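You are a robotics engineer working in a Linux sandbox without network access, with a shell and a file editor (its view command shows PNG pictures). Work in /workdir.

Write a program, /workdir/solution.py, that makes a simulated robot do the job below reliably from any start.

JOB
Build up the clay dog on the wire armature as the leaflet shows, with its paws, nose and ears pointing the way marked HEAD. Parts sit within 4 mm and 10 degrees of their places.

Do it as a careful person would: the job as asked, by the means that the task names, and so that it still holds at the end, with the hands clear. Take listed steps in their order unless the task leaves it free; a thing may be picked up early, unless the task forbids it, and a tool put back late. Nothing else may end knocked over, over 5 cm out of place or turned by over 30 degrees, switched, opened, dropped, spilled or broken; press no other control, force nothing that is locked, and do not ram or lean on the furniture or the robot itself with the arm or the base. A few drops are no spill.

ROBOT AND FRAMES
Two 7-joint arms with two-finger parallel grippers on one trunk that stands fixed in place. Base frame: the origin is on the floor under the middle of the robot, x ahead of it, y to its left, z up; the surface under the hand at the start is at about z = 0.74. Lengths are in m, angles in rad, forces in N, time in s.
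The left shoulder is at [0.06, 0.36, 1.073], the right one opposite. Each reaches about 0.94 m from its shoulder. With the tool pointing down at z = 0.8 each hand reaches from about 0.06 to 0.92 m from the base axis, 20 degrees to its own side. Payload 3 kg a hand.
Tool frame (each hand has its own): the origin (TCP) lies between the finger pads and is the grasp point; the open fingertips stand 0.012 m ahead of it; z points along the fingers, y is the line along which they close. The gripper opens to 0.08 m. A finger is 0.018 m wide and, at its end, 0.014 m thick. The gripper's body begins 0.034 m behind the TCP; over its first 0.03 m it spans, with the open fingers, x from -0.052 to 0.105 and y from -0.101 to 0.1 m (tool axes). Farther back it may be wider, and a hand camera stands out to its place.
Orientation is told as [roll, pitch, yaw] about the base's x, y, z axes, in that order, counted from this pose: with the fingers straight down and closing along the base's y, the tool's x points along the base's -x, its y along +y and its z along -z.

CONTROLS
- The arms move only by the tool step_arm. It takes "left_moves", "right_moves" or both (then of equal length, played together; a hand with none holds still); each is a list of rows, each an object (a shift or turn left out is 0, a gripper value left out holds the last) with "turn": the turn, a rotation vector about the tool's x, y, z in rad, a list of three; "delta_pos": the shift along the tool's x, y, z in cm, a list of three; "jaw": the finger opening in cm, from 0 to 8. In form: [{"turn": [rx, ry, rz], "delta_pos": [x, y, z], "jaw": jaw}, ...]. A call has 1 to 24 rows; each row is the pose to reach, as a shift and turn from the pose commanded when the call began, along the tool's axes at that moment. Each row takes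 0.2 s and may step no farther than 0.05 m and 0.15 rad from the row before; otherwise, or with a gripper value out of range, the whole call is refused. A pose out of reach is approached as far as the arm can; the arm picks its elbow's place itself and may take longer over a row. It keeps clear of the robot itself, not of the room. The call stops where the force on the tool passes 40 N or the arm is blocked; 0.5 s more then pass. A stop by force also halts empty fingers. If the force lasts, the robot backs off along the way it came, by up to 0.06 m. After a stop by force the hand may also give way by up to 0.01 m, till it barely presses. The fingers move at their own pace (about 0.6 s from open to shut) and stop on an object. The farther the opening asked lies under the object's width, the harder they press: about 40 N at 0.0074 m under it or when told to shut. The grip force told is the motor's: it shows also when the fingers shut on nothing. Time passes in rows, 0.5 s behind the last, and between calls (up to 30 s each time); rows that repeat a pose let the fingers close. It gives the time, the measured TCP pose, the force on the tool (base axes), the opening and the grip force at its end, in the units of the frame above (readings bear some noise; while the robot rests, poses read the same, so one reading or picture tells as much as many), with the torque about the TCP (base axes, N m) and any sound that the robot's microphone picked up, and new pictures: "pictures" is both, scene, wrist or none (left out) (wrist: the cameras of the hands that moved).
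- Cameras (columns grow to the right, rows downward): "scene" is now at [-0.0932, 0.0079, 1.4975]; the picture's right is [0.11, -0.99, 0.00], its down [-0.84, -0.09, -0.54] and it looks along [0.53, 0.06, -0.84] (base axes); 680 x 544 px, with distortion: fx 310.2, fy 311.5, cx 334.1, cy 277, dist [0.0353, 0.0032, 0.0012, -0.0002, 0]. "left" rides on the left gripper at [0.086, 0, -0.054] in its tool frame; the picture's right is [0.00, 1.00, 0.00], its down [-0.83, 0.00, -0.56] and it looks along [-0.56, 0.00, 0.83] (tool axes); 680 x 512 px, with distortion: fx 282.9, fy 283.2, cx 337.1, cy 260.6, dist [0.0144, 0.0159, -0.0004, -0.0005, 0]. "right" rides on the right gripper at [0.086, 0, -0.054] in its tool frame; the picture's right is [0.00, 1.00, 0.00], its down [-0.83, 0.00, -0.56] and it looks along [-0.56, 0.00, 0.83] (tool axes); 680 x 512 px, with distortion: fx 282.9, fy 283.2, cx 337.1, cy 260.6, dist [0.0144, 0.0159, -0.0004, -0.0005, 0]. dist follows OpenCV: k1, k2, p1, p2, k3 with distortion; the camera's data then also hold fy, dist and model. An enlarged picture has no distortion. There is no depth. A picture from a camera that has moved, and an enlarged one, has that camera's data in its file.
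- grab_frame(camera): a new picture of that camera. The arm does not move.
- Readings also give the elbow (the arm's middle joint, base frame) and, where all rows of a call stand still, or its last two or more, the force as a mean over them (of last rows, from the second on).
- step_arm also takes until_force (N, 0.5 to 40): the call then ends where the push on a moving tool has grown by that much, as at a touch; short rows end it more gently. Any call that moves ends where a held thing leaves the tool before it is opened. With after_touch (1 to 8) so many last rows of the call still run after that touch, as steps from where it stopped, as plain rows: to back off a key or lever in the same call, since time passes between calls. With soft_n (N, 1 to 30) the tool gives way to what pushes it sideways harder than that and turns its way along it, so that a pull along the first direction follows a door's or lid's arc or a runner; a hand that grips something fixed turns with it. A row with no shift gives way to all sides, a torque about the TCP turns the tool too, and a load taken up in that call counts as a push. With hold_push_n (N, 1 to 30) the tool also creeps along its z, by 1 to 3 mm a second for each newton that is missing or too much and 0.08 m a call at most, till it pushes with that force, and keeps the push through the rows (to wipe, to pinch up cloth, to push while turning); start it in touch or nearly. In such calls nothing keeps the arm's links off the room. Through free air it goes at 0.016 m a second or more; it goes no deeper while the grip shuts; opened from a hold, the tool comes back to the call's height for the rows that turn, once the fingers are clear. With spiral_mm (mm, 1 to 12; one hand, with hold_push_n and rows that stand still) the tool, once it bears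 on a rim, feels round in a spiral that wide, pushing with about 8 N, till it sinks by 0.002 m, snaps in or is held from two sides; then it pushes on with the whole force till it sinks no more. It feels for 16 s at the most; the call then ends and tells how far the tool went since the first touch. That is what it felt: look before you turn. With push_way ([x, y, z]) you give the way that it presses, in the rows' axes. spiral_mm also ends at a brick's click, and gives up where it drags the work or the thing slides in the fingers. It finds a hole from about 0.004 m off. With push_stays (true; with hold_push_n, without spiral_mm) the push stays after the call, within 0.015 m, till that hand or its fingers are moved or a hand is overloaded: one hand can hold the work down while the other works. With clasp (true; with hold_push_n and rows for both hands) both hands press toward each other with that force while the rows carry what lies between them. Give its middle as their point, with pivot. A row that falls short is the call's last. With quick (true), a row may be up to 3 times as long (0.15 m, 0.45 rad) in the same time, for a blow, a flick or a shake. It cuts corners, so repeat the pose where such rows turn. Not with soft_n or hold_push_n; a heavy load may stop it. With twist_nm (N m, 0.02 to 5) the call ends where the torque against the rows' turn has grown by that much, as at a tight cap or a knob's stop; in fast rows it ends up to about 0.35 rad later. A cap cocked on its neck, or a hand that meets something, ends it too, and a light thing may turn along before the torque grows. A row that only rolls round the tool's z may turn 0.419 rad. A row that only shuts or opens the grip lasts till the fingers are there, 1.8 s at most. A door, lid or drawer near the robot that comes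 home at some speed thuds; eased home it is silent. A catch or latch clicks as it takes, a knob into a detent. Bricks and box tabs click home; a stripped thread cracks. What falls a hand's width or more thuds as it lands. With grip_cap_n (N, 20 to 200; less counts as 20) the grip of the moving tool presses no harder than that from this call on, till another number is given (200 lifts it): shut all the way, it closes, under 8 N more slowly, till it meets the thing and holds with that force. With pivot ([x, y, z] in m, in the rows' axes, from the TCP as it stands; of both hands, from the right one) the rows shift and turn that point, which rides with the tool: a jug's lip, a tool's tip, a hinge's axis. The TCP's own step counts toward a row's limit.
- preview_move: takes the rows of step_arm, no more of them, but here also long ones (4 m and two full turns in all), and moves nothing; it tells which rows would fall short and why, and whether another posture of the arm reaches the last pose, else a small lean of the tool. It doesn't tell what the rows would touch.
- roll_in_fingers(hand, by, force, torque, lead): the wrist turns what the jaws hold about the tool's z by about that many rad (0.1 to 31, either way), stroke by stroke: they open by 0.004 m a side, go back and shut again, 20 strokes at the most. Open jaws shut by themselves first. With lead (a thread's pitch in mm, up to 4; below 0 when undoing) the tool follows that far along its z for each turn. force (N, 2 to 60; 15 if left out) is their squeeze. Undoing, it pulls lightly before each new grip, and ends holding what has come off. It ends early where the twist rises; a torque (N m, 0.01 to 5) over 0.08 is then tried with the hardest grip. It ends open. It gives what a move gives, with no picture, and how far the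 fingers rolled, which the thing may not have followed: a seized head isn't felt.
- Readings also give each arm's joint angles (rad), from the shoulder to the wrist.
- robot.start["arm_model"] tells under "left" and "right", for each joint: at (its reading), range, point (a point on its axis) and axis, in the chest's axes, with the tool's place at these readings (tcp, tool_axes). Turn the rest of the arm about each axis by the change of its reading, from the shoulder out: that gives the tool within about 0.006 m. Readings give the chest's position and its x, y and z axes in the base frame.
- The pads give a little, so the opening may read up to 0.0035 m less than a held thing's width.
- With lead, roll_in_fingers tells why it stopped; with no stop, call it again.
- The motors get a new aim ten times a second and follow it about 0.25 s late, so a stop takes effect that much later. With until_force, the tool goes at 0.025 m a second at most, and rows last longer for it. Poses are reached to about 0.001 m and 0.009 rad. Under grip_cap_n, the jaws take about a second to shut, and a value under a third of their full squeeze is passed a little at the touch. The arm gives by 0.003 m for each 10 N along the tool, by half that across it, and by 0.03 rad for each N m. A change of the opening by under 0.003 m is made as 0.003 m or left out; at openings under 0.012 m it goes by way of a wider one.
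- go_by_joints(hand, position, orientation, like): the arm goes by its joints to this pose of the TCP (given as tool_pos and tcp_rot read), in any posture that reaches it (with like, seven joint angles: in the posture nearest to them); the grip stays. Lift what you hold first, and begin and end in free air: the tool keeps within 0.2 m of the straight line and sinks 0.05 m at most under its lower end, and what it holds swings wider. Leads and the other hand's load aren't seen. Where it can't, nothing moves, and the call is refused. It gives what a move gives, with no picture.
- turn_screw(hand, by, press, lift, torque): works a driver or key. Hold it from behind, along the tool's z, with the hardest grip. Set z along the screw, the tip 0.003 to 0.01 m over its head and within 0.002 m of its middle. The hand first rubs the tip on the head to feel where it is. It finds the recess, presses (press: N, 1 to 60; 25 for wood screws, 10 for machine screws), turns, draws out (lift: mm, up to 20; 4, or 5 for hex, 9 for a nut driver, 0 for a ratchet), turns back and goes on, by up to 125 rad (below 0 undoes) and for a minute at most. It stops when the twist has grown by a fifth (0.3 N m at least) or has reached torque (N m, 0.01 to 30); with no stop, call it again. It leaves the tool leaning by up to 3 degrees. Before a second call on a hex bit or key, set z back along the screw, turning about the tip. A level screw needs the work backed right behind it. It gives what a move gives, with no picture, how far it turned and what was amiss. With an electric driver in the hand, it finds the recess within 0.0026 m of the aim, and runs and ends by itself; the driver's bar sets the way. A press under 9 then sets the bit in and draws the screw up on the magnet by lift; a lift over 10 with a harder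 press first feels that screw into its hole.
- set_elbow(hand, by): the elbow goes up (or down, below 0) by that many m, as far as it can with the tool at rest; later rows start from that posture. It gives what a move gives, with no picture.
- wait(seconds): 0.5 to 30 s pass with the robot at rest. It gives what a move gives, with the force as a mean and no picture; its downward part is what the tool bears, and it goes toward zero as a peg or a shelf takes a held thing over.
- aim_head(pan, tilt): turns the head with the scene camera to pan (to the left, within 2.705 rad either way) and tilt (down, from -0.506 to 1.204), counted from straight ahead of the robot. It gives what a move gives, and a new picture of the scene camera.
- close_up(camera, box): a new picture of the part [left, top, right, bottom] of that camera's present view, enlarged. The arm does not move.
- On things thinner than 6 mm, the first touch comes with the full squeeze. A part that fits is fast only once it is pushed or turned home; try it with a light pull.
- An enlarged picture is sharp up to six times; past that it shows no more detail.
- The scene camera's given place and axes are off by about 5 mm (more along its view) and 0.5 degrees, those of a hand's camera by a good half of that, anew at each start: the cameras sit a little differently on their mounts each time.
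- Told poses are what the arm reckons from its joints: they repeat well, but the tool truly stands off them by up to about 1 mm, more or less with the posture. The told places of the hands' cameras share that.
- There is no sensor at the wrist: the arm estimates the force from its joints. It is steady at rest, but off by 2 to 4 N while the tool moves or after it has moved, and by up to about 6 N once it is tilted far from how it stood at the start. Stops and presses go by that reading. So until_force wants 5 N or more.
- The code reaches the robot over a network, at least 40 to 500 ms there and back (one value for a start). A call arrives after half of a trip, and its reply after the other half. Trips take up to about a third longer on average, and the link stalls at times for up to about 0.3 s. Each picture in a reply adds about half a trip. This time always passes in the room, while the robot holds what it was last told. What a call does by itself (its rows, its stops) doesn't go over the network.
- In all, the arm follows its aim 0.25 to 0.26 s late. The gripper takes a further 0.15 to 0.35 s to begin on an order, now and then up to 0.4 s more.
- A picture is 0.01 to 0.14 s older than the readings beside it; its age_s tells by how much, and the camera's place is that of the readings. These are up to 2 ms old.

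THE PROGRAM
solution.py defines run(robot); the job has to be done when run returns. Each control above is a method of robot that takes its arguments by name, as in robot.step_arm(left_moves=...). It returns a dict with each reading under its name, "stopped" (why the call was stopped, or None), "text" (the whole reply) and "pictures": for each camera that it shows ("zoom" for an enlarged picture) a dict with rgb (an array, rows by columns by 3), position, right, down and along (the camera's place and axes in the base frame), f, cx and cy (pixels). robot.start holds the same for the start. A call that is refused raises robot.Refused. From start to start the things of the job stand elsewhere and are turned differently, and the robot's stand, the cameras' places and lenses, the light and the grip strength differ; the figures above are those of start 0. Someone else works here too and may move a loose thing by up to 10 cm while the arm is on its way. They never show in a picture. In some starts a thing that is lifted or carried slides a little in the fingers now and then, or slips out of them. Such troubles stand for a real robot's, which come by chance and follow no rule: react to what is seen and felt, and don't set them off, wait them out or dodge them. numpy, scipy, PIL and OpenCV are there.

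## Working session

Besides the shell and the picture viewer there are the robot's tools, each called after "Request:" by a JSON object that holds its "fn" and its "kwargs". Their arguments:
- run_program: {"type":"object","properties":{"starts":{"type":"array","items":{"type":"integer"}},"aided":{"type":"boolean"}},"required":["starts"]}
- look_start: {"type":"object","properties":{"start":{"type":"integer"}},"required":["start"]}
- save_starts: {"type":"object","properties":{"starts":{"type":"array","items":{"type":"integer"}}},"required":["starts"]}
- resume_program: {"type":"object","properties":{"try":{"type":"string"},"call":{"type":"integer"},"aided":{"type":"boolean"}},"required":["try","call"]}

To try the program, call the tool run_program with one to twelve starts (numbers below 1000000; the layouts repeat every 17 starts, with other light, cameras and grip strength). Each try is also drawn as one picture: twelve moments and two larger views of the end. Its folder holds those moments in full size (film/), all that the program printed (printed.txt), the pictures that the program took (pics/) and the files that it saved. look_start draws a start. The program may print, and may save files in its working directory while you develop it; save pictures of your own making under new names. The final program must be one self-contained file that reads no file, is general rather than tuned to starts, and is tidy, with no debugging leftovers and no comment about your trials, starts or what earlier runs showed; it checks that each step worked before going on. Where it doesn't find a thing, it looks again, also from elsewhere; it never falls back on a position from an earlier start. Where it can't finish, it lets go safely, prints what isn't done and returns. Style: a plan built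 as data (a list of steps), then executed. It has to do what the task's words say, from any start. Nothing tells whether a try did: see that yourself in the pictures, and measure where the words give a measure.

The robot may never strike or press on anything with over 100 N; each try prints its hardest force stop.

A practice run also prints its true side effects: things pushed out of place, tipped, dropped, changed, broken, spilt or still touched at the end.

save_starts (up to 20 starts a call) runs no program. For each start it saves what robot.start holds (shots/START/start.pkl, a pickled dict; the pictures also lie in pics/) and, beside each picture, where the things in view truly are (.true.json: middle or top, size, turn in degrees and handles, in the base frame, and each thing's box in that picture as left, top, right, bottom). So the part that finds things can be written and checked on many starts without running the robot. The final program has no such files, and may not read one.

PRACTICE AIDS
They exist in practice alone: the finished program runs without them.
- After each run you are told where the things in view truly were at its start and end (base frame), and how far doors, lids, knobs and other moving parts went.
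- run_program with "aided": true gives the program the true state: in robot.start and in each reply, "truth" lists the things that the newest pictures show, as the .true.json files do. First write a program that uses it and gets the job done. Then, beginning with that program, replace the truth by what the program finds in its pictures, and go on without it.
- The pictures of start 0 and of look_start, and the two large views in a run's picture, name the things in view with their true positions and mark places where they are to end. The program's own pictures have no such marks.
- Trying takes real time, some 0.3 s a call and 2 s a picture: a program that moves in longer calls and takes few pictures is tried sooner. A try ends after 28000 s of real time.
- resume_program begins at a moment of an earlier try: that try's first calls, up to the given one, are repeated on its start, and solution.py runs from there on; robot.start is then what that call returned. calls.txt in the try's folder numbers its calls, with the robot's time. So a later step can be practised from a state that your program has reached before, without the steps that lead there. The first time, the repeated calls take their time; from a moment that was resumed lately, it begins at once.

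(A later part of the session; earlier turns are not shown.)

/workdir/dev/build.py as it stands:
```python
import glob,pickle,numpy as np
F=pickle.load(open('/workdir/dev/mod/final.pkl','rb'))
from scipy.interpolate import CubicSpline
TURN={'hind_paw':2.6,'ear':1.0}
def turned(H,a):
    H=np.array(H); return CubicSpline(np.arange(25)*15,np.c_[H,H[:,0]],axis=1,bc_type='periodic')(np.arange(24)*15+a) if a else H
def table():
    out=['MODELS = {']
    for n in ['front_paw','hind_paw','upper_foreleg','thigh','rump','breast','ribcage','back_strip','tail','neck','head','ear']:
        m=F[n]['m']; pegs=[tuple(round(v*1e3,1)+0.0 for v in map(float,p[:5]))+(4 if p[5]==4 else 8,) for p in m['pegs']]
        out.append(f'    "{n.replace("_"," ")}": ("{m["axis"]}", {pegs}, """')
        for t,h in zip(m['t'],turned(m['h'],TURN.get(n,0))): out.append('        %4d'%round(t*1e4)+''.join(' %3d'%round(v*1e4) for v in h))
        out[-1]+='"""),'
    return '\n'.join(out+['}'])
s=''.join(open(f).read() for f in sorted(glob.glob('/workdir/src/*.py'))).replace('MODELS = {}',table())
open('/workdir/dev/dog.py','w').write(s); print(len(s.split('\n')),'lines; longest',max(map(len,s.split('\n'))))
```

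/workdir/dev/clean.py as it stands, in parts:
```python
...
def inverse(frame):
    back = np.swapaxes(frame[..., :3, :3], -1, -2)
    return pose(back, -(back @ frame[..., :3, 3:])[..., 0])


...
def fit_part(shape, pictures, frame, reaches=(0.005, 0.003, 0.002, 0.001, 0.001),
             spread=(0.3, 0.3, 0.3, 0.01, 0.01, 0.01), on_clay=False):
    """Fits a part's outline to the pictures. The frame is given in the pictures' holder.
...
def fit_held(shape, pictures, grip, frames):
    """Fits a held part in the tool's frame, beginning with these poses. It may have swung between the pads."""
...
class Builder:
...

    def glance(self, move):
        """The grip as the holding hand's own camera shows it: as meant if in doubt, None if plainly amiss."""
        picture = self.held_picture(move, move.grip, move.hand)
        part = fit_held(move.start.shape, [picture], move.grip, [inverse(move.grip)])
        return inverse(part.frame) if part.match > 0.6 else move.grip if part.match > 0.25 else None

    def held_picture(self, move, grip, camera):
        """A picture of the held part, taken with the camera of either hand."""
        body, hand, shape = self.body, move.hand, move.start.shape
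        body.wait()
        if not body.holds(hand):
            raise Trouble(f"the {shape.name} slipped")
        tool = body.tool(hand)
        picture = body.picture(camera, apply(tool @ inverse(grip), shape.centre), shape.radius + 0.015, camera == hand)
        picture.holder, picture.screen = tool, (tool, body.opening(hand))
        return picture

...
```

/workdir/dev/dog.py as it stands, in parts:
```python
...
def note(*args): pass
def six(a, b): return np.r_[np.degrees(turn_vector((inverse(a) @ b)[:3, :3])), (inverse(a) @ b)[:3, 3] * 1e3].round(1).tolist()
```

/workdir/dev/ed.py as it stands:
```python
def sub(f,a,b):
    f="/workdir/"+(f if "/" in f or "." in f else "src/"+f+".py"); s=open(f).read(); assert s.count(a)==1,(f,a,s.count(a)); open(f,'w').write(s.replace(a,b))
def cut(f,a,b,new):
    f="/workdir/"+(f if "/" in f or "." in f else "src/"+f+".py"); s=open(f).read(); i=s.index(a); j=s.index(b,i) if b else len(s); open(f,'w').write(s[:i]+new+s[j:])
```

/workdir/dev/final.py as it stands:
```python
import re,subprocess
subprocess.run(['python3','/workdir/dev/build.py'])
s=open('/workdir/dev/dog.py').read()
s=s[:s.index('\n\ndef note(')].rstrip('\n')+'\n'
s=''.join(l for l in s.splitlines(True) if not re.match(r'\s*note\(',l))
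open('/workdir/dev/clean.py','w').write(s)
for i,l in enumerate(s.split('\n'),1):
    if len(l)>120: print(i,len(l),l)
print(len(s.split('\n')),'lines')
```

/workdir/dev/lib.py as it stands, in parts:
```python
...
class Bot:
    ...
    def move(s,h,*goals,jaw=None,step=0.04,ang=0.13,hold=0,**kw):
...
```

```bash
cd /workdir; cat src/k_plan.py
```

```text
# ------------------------------------------------------------------------------------ choosing grips

Move = namedtuple("Move", "cost grip width opening start goal hand joints", defaults=[None, None])
# Records of a grip that has failed and of a detour by way of the table; "up" is the side of the part that was up.
Fault = namedtuple("Fault", "up axes cost")
Detour = namedtuple("Detour", "up shape low")


def hand_skin(boxes, spacing):
    """Rows of: a point on the hand, the normal there, and the way that it moves as the fingers open."""
    rows = []
    for low, high, finger in boxes:
        lines = [np.linspace(start, end, int((end - start) / spacing) + 2) for start, end in zip(low, high)]
        for axis in range(3):
            for side, level in ((-1, low[axis]), (1, high[axis])):
                face = grid(*lines[:axis], [level], *lines[axis + 1:]).reshape(-1, 3)
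                rows.append(np.c_[face, np.tile([*side * np.eye(3)[axis], 0, finger / 2, 0], (len(face), 1))])
    return np.vstack(rows)


FINGER_SKIN, BODY_SKIN = hand_skin(HAND[:4], 0.004), hand_skin(HAND[4:], 0.009)
TWIST = 0.15
ROUGH_SKIN = np.vstack([FINGER_SKIN[::5], BODY_SKIN[::11]])
TOOL_AXES = np.concatenate([
    (turn_z(np.radians(np.arange(0, 360, step)))[:, None] @ turn([np.radians(roll), 0, 0])
     @ turn(np.outer(np.radians(np.arange(0, 360, 15)), [0, 1, 0])) @ POINTING_DOWN).reshape(-1, 3, 3)
    for roll, step in [(0, 7.5)] + [(side * roll, 15) for roll in range(15, 90, 15) for side in (-1, 1)]])


@lru_cache(maxsize=4000)
def contacts(shape, index):
    """The best grips on a part with these tool axes: tool poses in its frame, widths and costs.

    A grip is good if the part gets no narrower between the pads when it slides or twists."""
    axes = TOOL_AXES[index]
    (x, y, z), normals = ((shape.skin - shape.centre) @ axes).T, shape.normals @ axes
    across, along = np.arange(x.min() - 0.006, x.max() + 0.006, 0.003), z.min() + np.arange(-0.012, 0.035, 0.003)
    pad_middles, means, overhang, cover = grid(across, along + 0.002), [], [], 0
    for side in (1, -1):
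        on = side * normals[:, 1] > -0.1
        in_line, ahead = np.abs(x[on] - across[:, None]) < 0.009, z[on, None] - along
        weights = in_line * np.exp(side * y[on] / 0.0005)
        twisted = np.exp(side * TWIST * circle(6) @ [x, z] / 0.0005)
        values = np.vstack([np.ones(len(x)), side * y, x, z, x ** 2 + z ** 2, *normals.T[::2], twisted])[:, on]
        on_pad = (np.abs(ahead - 0.002) < 0.01).astype(float)
        sums = np.stack([weights @ (value[:, None] * on_pad) for value in values], 2)
        cover = cover + in_line * np.abs(normals[on, 1]) @ on_pad / 250
        means.append(sums[..., 1:] / (sums[..., :1] + 1e-90))
        overhang.append(0.0005 * np.log((weights @ (ahead < -0.008) + 1e-90) / (sums[..., 0] + 1e-90)))
    means = np.array(means)
    depth, spot = means[..., 0], means[..., 1:3]
    width = (depth.sum(0) + 0.001).clip(0.001)
    slope = np.linalg.norm(means[..., 4:6], axis=-1).max(0)
    twist = (TWIST / 2 - 0.0005 * np.log(means[..., 6:] + 1e-90).sum(0).min(-1) / width / TWIST).clip(0, 1)
    near, far = ((width - cv2.erode(width, disc(cells))) / (0.006 * cells) for cells in (1, 2))
    wedge = np.maximum(near, np.linalg.norm(means[..., 4:6].mean(0), axis=-1))
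    patch = np.sqrt(np.abs(means[..., 3] - (spot ** 2).sum(-1))).mean(0)
    off_pad = np.abs(spot.mean(0) - pad_middles).max(-1) / 0.0095
    lever = np.linalg.norm(spot.mean(0), axis=-1)
    cost = (slope / 0.17) ** 3 + (twist / 0.125) ** 3 + np.minimum((wedge / 0.16) ** 3, 22 * wedge) + 12 * far ** 2
    cost += 2 * np.exp(-patch / 0.004) + 1.5 * off_pad ** 4 + 2.5 * (1 - np.minimum(cover, 1)) ** 2
    cost += 1.2e6 * shape.volume * lever + 150 * (width - 0.058).clip(0)
    usable = (slope < 0.5) & (twist < 0.3) & (off_pad < 0.9) & (width > 0.008) & (width < 0.072)
    usable &= np.max(overhang, 0) < 0.002
    points = np.dstack([pad_middles[..., 0], (depth[0] - depth[1]) / 2, pad_middles[..., 1] - 0.002])[usable]
    return points @ axes.T + shape.centre, width[usable], cost[usable]


def alike(first, second):
    """Whether two grips put the fingers and the hand in much the same place."""
    return all(np.linalg.norm(apply(first, skin[:, :3]) - apply(second, skin[:, :3]), axis=1).max() < most
               for skin, most in ((FINGER_SKIN, 0.0045), (BODY_SKIN, 0.015)))


def swung(first, second):
    """Whether two grips are turned far against each other."""
    return np.linalg.norm(turn_vector(first[:3, :3].T @ second[:3, :3])) > 0.35


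def loosened(move, grip):
    """Whether a held part has swung, or has slid to where the pads no longer hold it surely."""
    axes, change = move.grip[:3, :3], inverse(move.grip) @ grip
    points, _, costs = contacts(move.start.shape, int((TOOL_AXES * axes).sum((1, 2)).argmax()))
    near = np.linalg.norm((points - grip[:3, 3]) @ axes[:, ::2], axis=1) < 0.0022
    slid = np.linalg.norm(change[[0, 2], 3]) > 0.0025 and not (costs[near] < SURE).any()
    return slid or swung(move.grip, grip)


class Place:
    """A pose of a part among other things, to which the hand comes straight down.

    Where the hand cannot come low enough, the part may be let go up to "drop" above that pose. At a seat,
    the wire or peg enters when the part is still "entry" above it. Tool poses like the shunned ones,
    which the hand has failed to reach, are avoided."""

    MARGINS = {0.0045: 0, 0.003: 0.7, 0.0015: 2.2}
    low = False

    def __init__(self, shape, frame, relief, shunned=(), drop=0.0, entry=0.0):
        self.shape, self.frame, self.relief, self.drop, self.entry = shape, frame, relief, drop, entry
        self.shunned = [tool[:3, :3] for tool in shunned
                        if np.linalg.norm(tool[:3, 3] - apply(frame, shape.centre)) < shape.radius + 0.02]

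    @property
    def faults(self):
        """The grips that have failed on such a part, lying as it does here."""
        return [fault for fault in self.shape.faults if fault.up @ self.frame[2, :3] > 0.95]

    @property
    def choosy(self):
        """Whether so few grips have failed that a doubtful one is still worth taking anew."""
        return len(self.faults) < 3

    def distrust(self, axes):
        """The cost of grips like those that have failed. The surer a grip, the likelier that it was chance."""
        return sum(cost / 2.5 * (np.abs(axes[..., 1] @ other[:, 1]) + axes[..., 2] @ other[:, 2] > 1.9)
                   for _, other, cost in self.faults)

    @cached_property
    def own(self):
        skin = apply(self.frame, self.shape.skin)
        return Relief.level(0, [skin[:, :2].min(0).round(3) - 0.01, skin[:, :2].max(0) + 0.01]).plus(skin)

    def awkwardness(self, axes):
        """The cost of the hand's lean here, for tool axes in the part's frame. Atop the dog it may lie level."""
        axes = self.frame[:3, :3] @ axes
        _, roll, upright = axes[:, 2].T
        cost = 2.5 * (1 + upright) + 12 * roll ** 2
        for other in self.shunned:
            cost += 4 * ((axes * other).sum((1, 2)) > 2.85)
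        flattest = 0.05 if self.entry and self.frame[2, 3] > 0.98 else -0.47
        return np.where((upright < flattest) & (np.abs(roll) < 0.43), cost, np.inf)

    def covered(self):
        """Whether something lies on the part."""
        skin = apply(self.frame, self.shape.skin)
        return (self.relief.at(skin) > np.maximum(skin[:, 2] + 0.004, MAT_TOP + 0.01)).mean() > 0.05

    def lift(self, relief, skin, axes, points, openings):
        """How much higher the hand would have to be for its skin to clear the relief by 2 mm."""
        rotation = self.frame[:3, :3] @ axes
        skin = skin[skin[:, 3:6] @ rotation[2] < -0.01]
        spots = apply(self.frame, points)[:, None] + skin[:, :3] @ rotation.T
        spots += openings[:, None, None] * (skin[:, 6:] @ rotation.T)
        return ((relief.at(spots) - spots[..., 2]).max(1) + 0.002).clip(0)

    def judge(self, axes, points, widths, drop):
        """For grips with the same tool axes: their cost here, the opening needed and the drop."""
        result = np.tile([np.inf, 0, 0], (len(points), 1))
        needed = np.maximum(self.lift(self.relief.widened(0.0015), FINGER_SKIN, axes, points, widths),
                            self.lift(self.relief.widened(0.006), BODY_SKIN, axes, points, widths))
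        live = (needed <= drop) & (self.lift(self.own.widened(0.003), BODY_SKIN, axes, points, widths) == 0)
        for margin, penalty in self.MARGINS.items():
            for extra in (0.003, 0.011):
                chosen = np.flatnonzero(live & (result[:, 0] > penalty + 250 * needed))
                openings = np.minimum(widths[chosen] + 2 * margin + extra, FULL_OPEN)
                fingers = (FINGER_SKIN, axes, points[chosen], openings)
                drops = np.maximum(needed[chosen], self.lift(self.relief.widened(margin), *fingers))
                costs = penalty + 250 * drops
                better = (drops <= drop) & (costs < result[chosen, 0])
                better &= self.lift(self.own.widened(margin), *fingers) == 0
                result[chosen[better]] = np.c_[costs, openings, drops][better]
        return result.T

    def postures(self, arm, grips):
        """For each grip the posture at travel height from which the arm comes down, and the cost."""
        tools = self.frame @ grips
        clear, top = np.swapaxes(way_up(arm, tools), 0, 1)
        joints, strain = arm.best(tools)
        joints, rising = arm.follow(joints, [clear, top], 0.1)
        strain = np.max([strain, rising, arm.follow(joints, [clear, tools], 0.005, self.relief)[1]], 0)
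        return joints, np.where(strain < 4.5, 0.5 * strain, np.inf)

    def adapted(self, change):
        """This place as a goal for a part that has moved in the fingers by that change."""
        return self


class Nearby(Place):
    """A place close to where a part lies, with another side of it up. On its way there the part stays low."""

    low = True

    def __init__(self, start, up, spot):
        rotation = righting(start.frame[:3, :3] @ up) @ start.frame[:3, :3]
        super().__init__(start.shape, start.shape.resting(rotation, spot), start.relief, drop=0.003)
        self.start, self.up, self.spot = start, up, spot

    def adapted(self, change):
        return Nearby(Place(self.shape, self.start.frame @ change, self.relief), self.up, self.spot)

    @cached_property
    def way(self):
        """The poses through which the part passes, from above where it lies to above here."""
        about = pose(position=self.shape.centre)
        first, last = self.start.frame @ about, self.frame @ about
        frames = np.vstack([first[None], between(first, last, 0.03, 0.35)]) @ inverse(about)
        skins = apply(frames, self.shape.skin[::5])
        return raised(frames, (self.relief.widened(0.006).at(skins) - skins[..., 2]).max() + 0.025)

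    def postures(self, arm, grips):
        first, last = (np.swapaxes(way_up(arm, place.frame @ grips), 0, 1) for place in (self.start, self))
        way = np.concatenate([first[:1], self.way[:, None] @ grips, [self.frame @ grips], last])
        joints, strain = arm.follow(self.start.postures(arm, grips)[0], way, 0.005, self.relief)
        hands = apply(way.reshape(-1, 4, 4), BODY_SKIN[::3, :3]).reshape(len(way), len(grips), -1, 3)
        strain[(self.relief.widened(0.006).at(hands) > hands[..., 2]).any((0, 2))] = np.inf
        return joints, np.where(strain < 4.5, 0.5 * strain, np.inf)


class Anywhere(Place):
    """A way of lying on a bare table, at a spot that is still to be chosen."""

    BARE = Relief.level(TABLE)

    def __init__(self, shape, rotation, drop):
        super().__init__(shape, shape.resting(rotation, np.r_[AREA.mean(0), TABLE]), self.BARE, drop=drop)

    def postures(self, arm, grips):
        return np.zeros((len(grips), 7)), np.zeros(len(grips))


def find_move(arms, start, goal, limit):
    """The cheapest move of a part from one place to the other; None if none costs less than the limit."""
    leans = start.awkwardness(TOOL_AXES) + start.distrust(TOOL_AXES) + goal.awkwardness(TOOL_AXES)
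    best = None
    for batch in np.array_split(np.argsort(leans), len(leans) // 120):
        moves = []
        for index in batch[leans[batch] + 2 < limit]:
            axes, (points, widths, costs) = TOOL_AXES[index], contacts(start.shape, index)
            costs = costs + leans[index]
            least = costs.copy()
            for place, drop in ((goal, goal.drop), (start, 0)):
                drops = place.lift(place.relief.widened(0.0015), ROUGH_SKIN, axes, points, widths)
                least += np.where(drops <= drop, 250 * drops, np.inf)
            kept = np.argsort(least)[:min(20, (least + 1 < limit).sum())]
            if len(kept):
                points, widths = points[kept], widths[kept]
                here, openings, _ = start.judge(axes, points, widths, 0)
                costs = costs[kept] + here + goal.judge(axes, points, widths, goal.drop)[0]
                pick = costs.argmin()
                if costs[pick] + 0.5 < limit:
                    moves.append(Move(costs[pick], pose(axes, points[pick]), widths[pick], openings[pick], start, goal))
        for hand, arm in arms.items() if moves else ():
            grips = np.array([move.grip for move in moves])
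            joints, costs = start.postures(arm, grips)
            costs += goal.postures(arm, grips)[1] + [move.cost for move in moves]
            pick = costs.argmin()
            if costs[pick] < limit:
                limit, best = costs[pick], moves[pick]._replace(cost=costs[pick], hand=hand, joints=joints[pick])
    return best


def cheapest_move(arms, starts, goals, limit):
    best = None
    for start, goal in product(starts, goals):
        best = find_move(arms, start, goal, best.cost if best else limit) or best
    return best


def best_spot(arms, first, onward, goals, spots, limit):
    """Where and which way round to set a part down, for a move like the first one and then like the onward one.

    "goals" gives the goals of that onward move for each place."""
    start, rest, shape = first.start, first.goal.frame[:3, :3], first.start.shape
    best, least = None, np.inf
    for index, spot in enumerate(sorted(spots, key=lambda spot: SIDE[first.hand] * spot[1] < -0.2)):
        for angle in heading(start.frame @ pose(rest.T)) + (np.array([0, 2, 1, 3]) + index / 2) * np.pi / 2:
            stage = Place(shape, shape.resting(turn_z(angle) @ rest, spot), start.relief, drop=first.goal.drop)
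            move = find_move(arms, start, stage, min(limit, first.cost + least))
            excess = move.cost - first.cost if move else np.inf
            if move and onward:
                second = cheapest_move(arms, [stage], goals(stage), min(limit, onward.cost + least - excess))
                excess += second.cost - onward.cost if second else np.inf
            if excess < least:
                best, least = move, excess
            if least < 1.5 + 0.5 * index:
                return best
    return best


def find_staging(arms, start, goals, spots, limit, depth=1, detours=(), rests=None):
    """A move that sets a part down on a free spot, such that one of the goals can be reached after it
    is set down at most "depth" times. Without goals any way of lying will do.

    A way of lying costs extra if it is wobbly, or if earlier detours have led to it more than once."""
    shape, trials = start.shape, {}
    for rest, firmness in rests or shape.rests:
        repeats = sum(detour.shape is shape and detour.up @ rest[2] > 0.98 for detour in detours)
        trials[Anywhere(shape, rest, min(0.02 * firmness, 0.012))] = max(1 / firmness - 4, 0) + 8 * max(repeats - 1, 0)
    firsts = {trial: find_move(arms, start, trial, limit - extra) for trial, extra in trials.items()}
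    for remaining in range(depth, 0, -1):
        onward = {trial: cheapest_move(arms, [trial], goals, limit) for trial, extra in trials.items()
                  if firsts[trial] or remaining > 1 and not extra}
        ways = {trial: firsts[trial].cost + trials[trial] + (move.cost if move else 0)
                for trial, move in onward.items() if firsts[trial] and (move or not goals)}
        for trial in sorted(ways, key=ways.get)[:3]:
            move = best_spot(arms, firsts[trial], onward[trial], lambda stage: goals, spots, limit)
            if move:
                return move
        goals = [trial for trial, move in onward.items() if move]
        trials = {trial: extra for trial, extra in trials.items() if trial not in goals}
        if not goals:
            break
    return None


def find_tipping(arms, start, spots, limit, detours):
    """A move that lays a part on a side next to the one on which it lies, to settle as it will."""
    sides = righting(circle(12) @ start.frame[:2, :3])
    return find_staging(arms, start, [], spots, limit, 1, detours, [(side, 0.25) for side in sides])


def first_move(arms, start, goals, limit):
    return next(filter(None, (find_move(arms, start, goal, limit) for goal in goals)), None)


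def find_shift(arms, scene, start):
    """A low move that takes a part to a roomier spot near by, if it can rest there much as it does."""
    shape, up = start.shape, start.frame[2, :3]
    goals = [Nearby(start, up, spot) for spot in scene.free_spots(start, near=True)
             if np.linalg.norm((spot - apply(start.frame, shape.centre))[:2]) > 0.025]
    return first_move(arms, start, goals, RISKIEST) if any(rest[2] @ up > 0.9 for rest, _ in shape.rests) else None


def better_sides(start):
    """The sides to turn up on a part: its top if it lies, any flank if it is upside down.

    A part that stands firmly may be let go leaning."""
    up = start.frame[2, :3]
    if up[2] < -0.7:
        return circle(12) @ start.frame[:2, :3]
    lean = max([firmness - 0.2 for rest, firmness in start.shape.rests if rest[2, 2] > 0.9] + [0])
    return [np.cos(lean) * UP + np.sin(lean) * unit(up * [1, 1, 0])] if up[2] < 0.7 else []


def find_easing(arms, scene, start, tries):
    """A move toward a sure grip that risks no long fall: it stays low, or it has a sure grip itself.

    A part is turned over where it lies, unless that costs far more than on a bare table. Then it is first
    taken to a better spot, as is a part that is hemmed in. With each try, less will do."""
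    shape, sides = start.shape, better_sides(start)

    def goals(place):
        spots = scene.free_spots(place, near=True)[:4 if place is start else 1]
        return [Nearby(place, side, spot) for spot in spots for side in sides]
    same = Anywhere(shape, start.frame[:3, :3], 0.005)
    first = find_move(arms, start, same, SURE + tries)
    shift = None if first else find_shift(arms, scene, start)
    onward = cheapest_move(arms, [same], [Anywhere(shape, righting(side), 0.003) for side in sides], RISKIEST)
    for limit in (min(onward.cost + 6 + 2 * tries, RISKIEST), RISKIEST) if onward else ():
        move = first_move(arms, start, goals(start), limit) or shift
        move = move or first and best_spot(arms, first, onward, goals, scene.free_spots(start), limit)
        if move:
            return move
    return shift
```

```bash
cd /workdir/dev; cat > e32.py <<'EOF'
from ed import *
cut('p_build','    def glance(self, move):','    def held_picture(','''    def glance(self, move):
        """The grip as the holding hand's own camera shows it: as meant if in doubt, None if plainly amiss.

        One view tells little along its line of sight, so a pose close to the one meant is preferred."""
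        shape, meant = move.start.shape, inverse(move.grip)
        pictures = [self.held_picture(move, move.grip, move.hand)]
        free = fit_held(shape, pictures, move.grip, [meant])
        close = fit_part(shape, pictures, meant, spread=(0.03, 0.03, 0.03, 0.001, 0.001, 0.001))
        part = close if close.match > free.match - 0.05 else free
        note("glance", shape.name, six(meant, part.frame), round(part.match, 2))
        return inverse(part.frame) if part.match > 0.6 else move.grip if part.match > 0.25 else None

''')
EOF
python3 e32.py; export OMP_NUM_THREADS=1 OPENBLAS_NUM_THREADS=1; python3 final.py; python3 lint.py; diff clean.py clean_029.py; cat q10b.txt | head -70; ls ../runs | tail -12
```

```text
2157 lines; longest 127
2143 lines
unused def run
adapted {'change'}
postures {'arm'}
[]
1817,1824c1817,1819
<         """The grip as the holding hand's own camera shows it: as meant if in doubt, None if plainly amiss.
< 
<         One view tells little along its line of sight, so a pose close to the one meant is preferred."""
<         shape, meant = move.start.shape, inverse(move.grip)
<         pictures = [self.held_picture(move, move.grip, move.hand)]
<         free = fit_held(shape, pictures, move.grip, [meant])
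<         close = fit_part(shape, pictures, meant, spread=(0.03, 0.03, 0.03, 0.001, 0.001, 0.001))
<         part = close if close.match > free.match - 0.05 else free
---
>         """The grip as the holding hand's own camera shows it: as meant if in doubt, None if plainly amiss."""
>         picture = self.held_picture(move, move.grip, move.hand)
>         part = fit_held(move.start.shape, [picture], move.grip, [inverse(move.grip)])
2093,2096c2088,2089
<         for _ in range(5) if self.hemmed_in(step) else ():
<             self.find(step.part)
<             move = next(filter(None, (self.aside(part, 16) for part in self.hemmed_in(step))), None)
<             if move is None:
---
>         for _ in range(3):
>             if not self.hemmed_in(step):
2098,2099c2091,2094
<             with suppress(Trouble):
<                 self.perform(step, move)
---
>             self.find(step.part)
>             for move in filter(None, (self.aside(part, 16) for part in self.hemmed_in(step))):
>                 with suppress(Trouble):
>                     self.perform(step, move)
2102,2103c2097,2098
<         """Fills the seats of a step. Whichever part was last reached for is looked for anew before going on."""
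<         detours, handled = [], step.part
---
>         """Fills the seats of a step."""
>         detours = []
2106,2107d2100
<                 if handled != step.part:
<                     self.find(handled)
2109d2101
<                 handled = move.start.shape.name
239 463 hind paw seat 5.5 
   free  [2.4, -5.8, -2.2, -0.4, 0.7, -4.6] 0.54   tight [0.4, -0.2, -0.7, -0.2, 0.3, 0.0] 0.56   meas [0.3, -0.3, -0.6, 0.3, 0.5, -0.2] 
239 531 hind paw seat 8.0 
   free  [-1.3, 0.7, 5.3, -0.7, 0.7, -4.5] 0.84   tight [0.2, 0.8, 1.0, -0.6, 0.4, -0.0] 0.86   meas [-0.1, 0.3, 1.3, 0.1, 1.1, 0.5] 
239 662 upper foreleg stage 13.4 
   free  [8.7, 2.1, -1.1, -1.8, 5.8, -1.2] 0.58   tight [1.3, -0.9, -2.8, -0.0, 0.5, 0.0] 0.54   meas None 
239 1554 ear seat 1.5 
   free  [6.7, -10.1, 7.4, 1.3, -2.5, -2.1] 0.79   tight [-0.6, -0.2, 0.0, 0.5, -1.0, -0.1] 0.88   meas [-0.2, -0.5, 3.1, 0.5, 0.1, 0.2] c251 PRINT The dog is built.
241 519 hind paw seat 8.7 
   free  [-0.5, -0.1, 2.5, -0.2, 2.5, -3.3] 0.89   tight [0.5, -0.2, 0.7, -0.0, 1.5, -0.1] 0.88   meas [0.0, -1.1, -0.2, 0.7, 1.2, -0.5] 
245 436 hind paw stage 3.1 
   free  [2.8, -4.5, -7.7, 0.9, 1.3, 1.9] 0.86   tight [0.8, -3.8, -1.4, 1.0, 0.6, 1.2] 0.82   meas [1.2, -3.9, -3.8, -0.6, 1.5, 1.4] 
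245 614 hind paw stage 2.6 
   free  [2.7, 1.3, -7.8, 2.0, -0.5, 4.2] 0.52   tight [0.9, -0.1, 0.3, 0.1, 0.4, 0.3] 0.56   meas [-0.7, -0.1, -2.7, 0.5, -0.2, 0.4] 
245 661 hind paw seat 6.1 
   free  [-0.4, 1.1, 3.3, -1.2, 1.9, -3.3] 0.88   tight [0.5, 1.0, 1.0, -0.8, 1.1, -0.0] 0.83   meas [-0.1, 0.4, 1.0, -0.4, 1.0, -1.4] 
245 744 upper foreleg seat 22.0 
   free  [9.3, -9.4, -26.0, 6.9, 4.2, -1.1] 0.84   tight [6.2, -8.4, -3.5, 3.6, 5.6, 0.8] 0.53   meas None  has shifted in the fingers.
245 814 upper foreleg stage 27.3 
   free  [1.8, -16.5, -32.8, 7.6, 0.8, -0.7] 0.88   tight [1.0, -5.2, -1.0, 3.5, 1.2, -1.1] 0.17   meas None  has shifted in the fingers.
247 268 front paw seat 3.7 
   free  [-1.4, -0.9, -6.0, 2.2, -1.2, 4.3] 0.78   tight [-0.5, -1.0, -1.0, 1.5, -1.1, 0.1] 0.83   meas [-0.3, -1.4, -1.8, 1.7, -2.7, -1.1] 
247 649 upper foreleg stage 5.9 
   free  [-1.5, -2.1, -9.6, 1.9, -2.6, -3.4] 0.80   tight [1.0, 0.3, -0.7, -0.1, 0.5, -0.1] 0.74   meas None  has shifted in the fingers.
247 1050 thigh stage 10.3 
   free  [-5.1, -0.8, 5.0, 2.8, -5.9, -3.5] 0.75   tight [-5.0, -0.9, 4.3, 1.8, -4.5, -1.6] 0.75   meas None 
247 1168 thigh seat 5.6 
   free  [0.4, 3.2, 0.3, -2.7, 0.8, -0.3] 0.89   tight [0.4, 2.9, 0.2, -2.2, 0.6, -0.0] 0.89   meas [0.4, 3.7, 0.7, -2.6, 1.1, -1.5] 
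247 1782 ear stage 2.3 
   free  [7.7, 1.4, 8.5, -0.5, 4.2, 0.3] 0.60   tight [-0.2, -0.3, 0.0, 0.3, 0.5, 0.3] 0.88   meas [-7.7, -2.1, -5.7, 1.3, -4.5, 0.2] 
253 220 front paw seat 4.3 
   free  [0.4, 6.9, -3.2, -4.7, -0.3, -2.8] 0.79   tight [-0.6, 1.6, -0.6, -0.1, -0.4, 0.0] 0.75   meas [-0.1, -0.4, -0.6, 0.8, -1.1, -0.6] 
253 333 front paw seat 4.5 
   free  [0.4, -1.4, -2.7, -0.1, -0.6, 3.7] 0.62   tight [-0.6, -0.3, -1.0, 0.3, -0.1, 0.1] 0.75   meas [-0.7, -0.3, -1.2, 1.0, 0.1, -0.6] 
253 449 hind paw seat 5.5 
   free  [0.5, -0.2, -2.4, -0.3, -0.1, -2.9] 0.79   tight [-0.5, 0.1, -0.3, -0.3, -0.0, -0.2] 0.80   meas [-1.5, 0.3, -0.0, -0.2, -0.7, -0.4] 
253 562 hind paw seat 5.8 
   free  [-0.8, 0.8, 4.5, -1.5, 0.6, -3.9] 0.88   tight [0.3, 0.8, 1.4, -1.0, 0.3, -0.1] 0.86   meas [0.3, -0.2, -0.9, -0.1, -0.7, 0.1] 
253 694 upper foreleg stage 14.6 
   free  [-3.6, 11.0, -1.0, -9.7, -2.4, -0.7] 0.67   tight [-0.4, -0.6, 0.7, -0.6, 0.1, -0.6] 0.61   meas None 
253 1230 breast seat 4.2 
   free  [-3.6, 6.9, -5.1, -3.8, -2.4, -0.3] 0.58   tight [-0.3, -0.4, -0.9, -0.5, -0.2, 0.4] 0.54   meas [0.2, -0.3, 0.3, -0.5, -0.4, -0.4] 
256 223 front paw seat 4.7 
   free  [-2.1, -1.7, -3.7, 0.2, -1.6, 6.5] 0.94   tight [-0.8, -0.2, -0.2, 0.3, -1.2, 0.0] 0.93   meas [-0.9, 0.3, 0.4, 0.2, -1.2, -1.3] 
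256 378 hind paw seat 5.9 
   free  [1.1, -2.1, -1.8, 0.1, 0.4, 6.2] 0.56   tight [0.5, -0.9, -0.2, -0.2, 0.2, 0.5] 0.46   meas [0.6, -0.2, -0.1, -0.6, 0.6, -0.7] 
256 486 hind paw seat 6.5 
   free  [-1.0, 1.1, 5.0, -1.2, 1.6, -4.4] 0.84   tight [0.2, 0.7, 1.0, -0.8, 0.9, -0.0] 0.82   meas [-0.3, 0.3, 1.8, -0.1, 0.7, -0.8] 
256 618 upper foreleg stage 13.1 
   free  [-13.0, -10.1, -4.0, 7.4, -10.6, 4.5] 0.71   tight [0.6, 0.3, -0.7, -0.1, 0.2, 0.8] 0.74   meas None 
256 667 upper foreleg stage 13.7 
   free  [-1.9, 3.3, -0.6, -2.7, -0.1, 1.9] 0.65   tight [-0.6, 0.7, -0.4, -0.5, 0.4, 1.0] 0.68   meas None 
256 874 thigh seat 2.8 
   free  [0.2, -0.1, -0.2, -0.6, 1.5, 2.7] 0.68   tight [0.4, 0.3, 0.5, -0.1, 0.9, 0.6] 0.69   meas [0.8, -0.4, 0.0, 0.8, 0.4, -2.7] 
258 236 front paw seat 4.3 
   free  [0.6, -0.6, -3.2, 1.0, -0.7, -2.9] 0.97   tight [-0.3, -0.3, -0.7, 0.6, -0.5, -0.0] 0.96   meas [-0.0, -0.5, -1.1, 0.9, -1.4, -0.3] 
264 259 front paw seat 3.7 
   free  [0.8, -1.2, -4.8, 2.4, -1.8, -2.6] 0.91   tight [-0.1, -1.2, -0.4, 1.7, -0.9, 0.2] 0.90   meas [-0.0, -1.5, -2.8, 1.6, -0.1, 0.3] 
264 365 front paw seat 5.1 
   free  [-0.6, -0.7, 1.2, 0.6, 0.8, -3.2] 0.95   tight [0.3, -0.8, 0.1, 0.4, 0.5, -0.1] 0.94   meas [-0.1, -1.5, -1.0, 1.6, 0.7, -1.4] 
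264 449 hind paw seat 4.8 
   free  [0.5, 0.9, -5.3, -0.8, -0.1, -6.7] 0.81   tight [-1.1, 0.9, -0.4, -0.4, -0.1, -0.2] 0.80   meas None  has shifted in the fingers.
264 522 hind paw seat 5.9 
   free  [0.2, 0.3, 8.1, -1.1, 0.3, -3.7] 0.83   tight [1.4, 0.4, 2.9, -0.9, 0.4, 0.0] 0.76   meas [0.9, -0.7, 5.8, 0.4, -0.8, -0.5] 
264 1154 thigh stage 8.9 
   free  [-4.3, -7.5, 1.3, 5.9, -2.9, -2.1] 0.95   tight [-3.3, -7.4, 1.3, 5.0, -2.2, -1.6] 0.94   meas None 
264 1684 ribcage seat 3.9 
   free  [-6.3, -2.7, -0.1, 0.9, -4.1, 0.0] 0.57   tight [-2.1, -1.4, -0.1, 0.5, -1.3, -0.2] 0.55   meas [1.4, 0.5, 0.1, -0.9, 1.0, -0.7] 
270 329 front paw seat 4.8 
   free  [-0.1, 0.1, 1.6, 1.3, 0.9, -2.4] 0.83   tight [0.5, -0.3, 0.1, 0.7, 0.6, 0.0] 0.84   meas [0.4, -0.2, 0.4, 0.4, 0.6, -0.4] 
028_start266
028_start270
029_start271
029_start272
029_start273
029_start274
029_start275
029_start276
029_start277
029_start278
029_start279
029_start280
```

```bash
cd /workdir; ls runs/029_start271 runs/029_start271/film; cat runs/029_start271/printed.txt
```

```text
runs/029_start271:
calls.txt
film
film.png
pics
printed.txt
solution.py

runs/029_start271/film:
00_0s.png
01_69s.png
02_152s.png
03_341s.png
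04_664s.png
05_913s.png
06_1129s.png
07_1553s.png
08_2132s.png
09_2621s.png
10_3060s.png
11_3492s.png
Trying again, as the fingers missed the thigh.
Trying again, as the thigh slipped.
Trying again, as the fingers missed the thigh.
Trying again, as the thigh slipped.
Trying again, as the fingers missed the thigh.
Trying again, as the neck has shifted in the fingers.
The dog is built.
```

```bash
cd /workdir/dev; sed -i 's/free.match - 0.05 else free/free.match - 0.07 else free/' ../src/p_build.py; export OMP_NUM_THREADS=1 OPENBLAS_NUM_THREADS=1; python3 final.py; python3 lint.py; cp clean.py clean_030.py; cp -r ../src ../src_030; cp clean.py ../solution.py; python3 -c "
import sys; sys.path.insert(0,'/workdir'); import solution; print('ok')"; rm -rf ../__pycache__; python3 - <<'EOF'
from PIL import Image
for n in (271,):
    im=Image.open(f'/workdir/runs/029_start{n}/film.png'); print(im.size)
EOF
```

```text
2157 lines; longest 127
2143 lines
unused def run
adapted {'change'}
postures {'arm'}
[]
ok
(1280, 1000)
```

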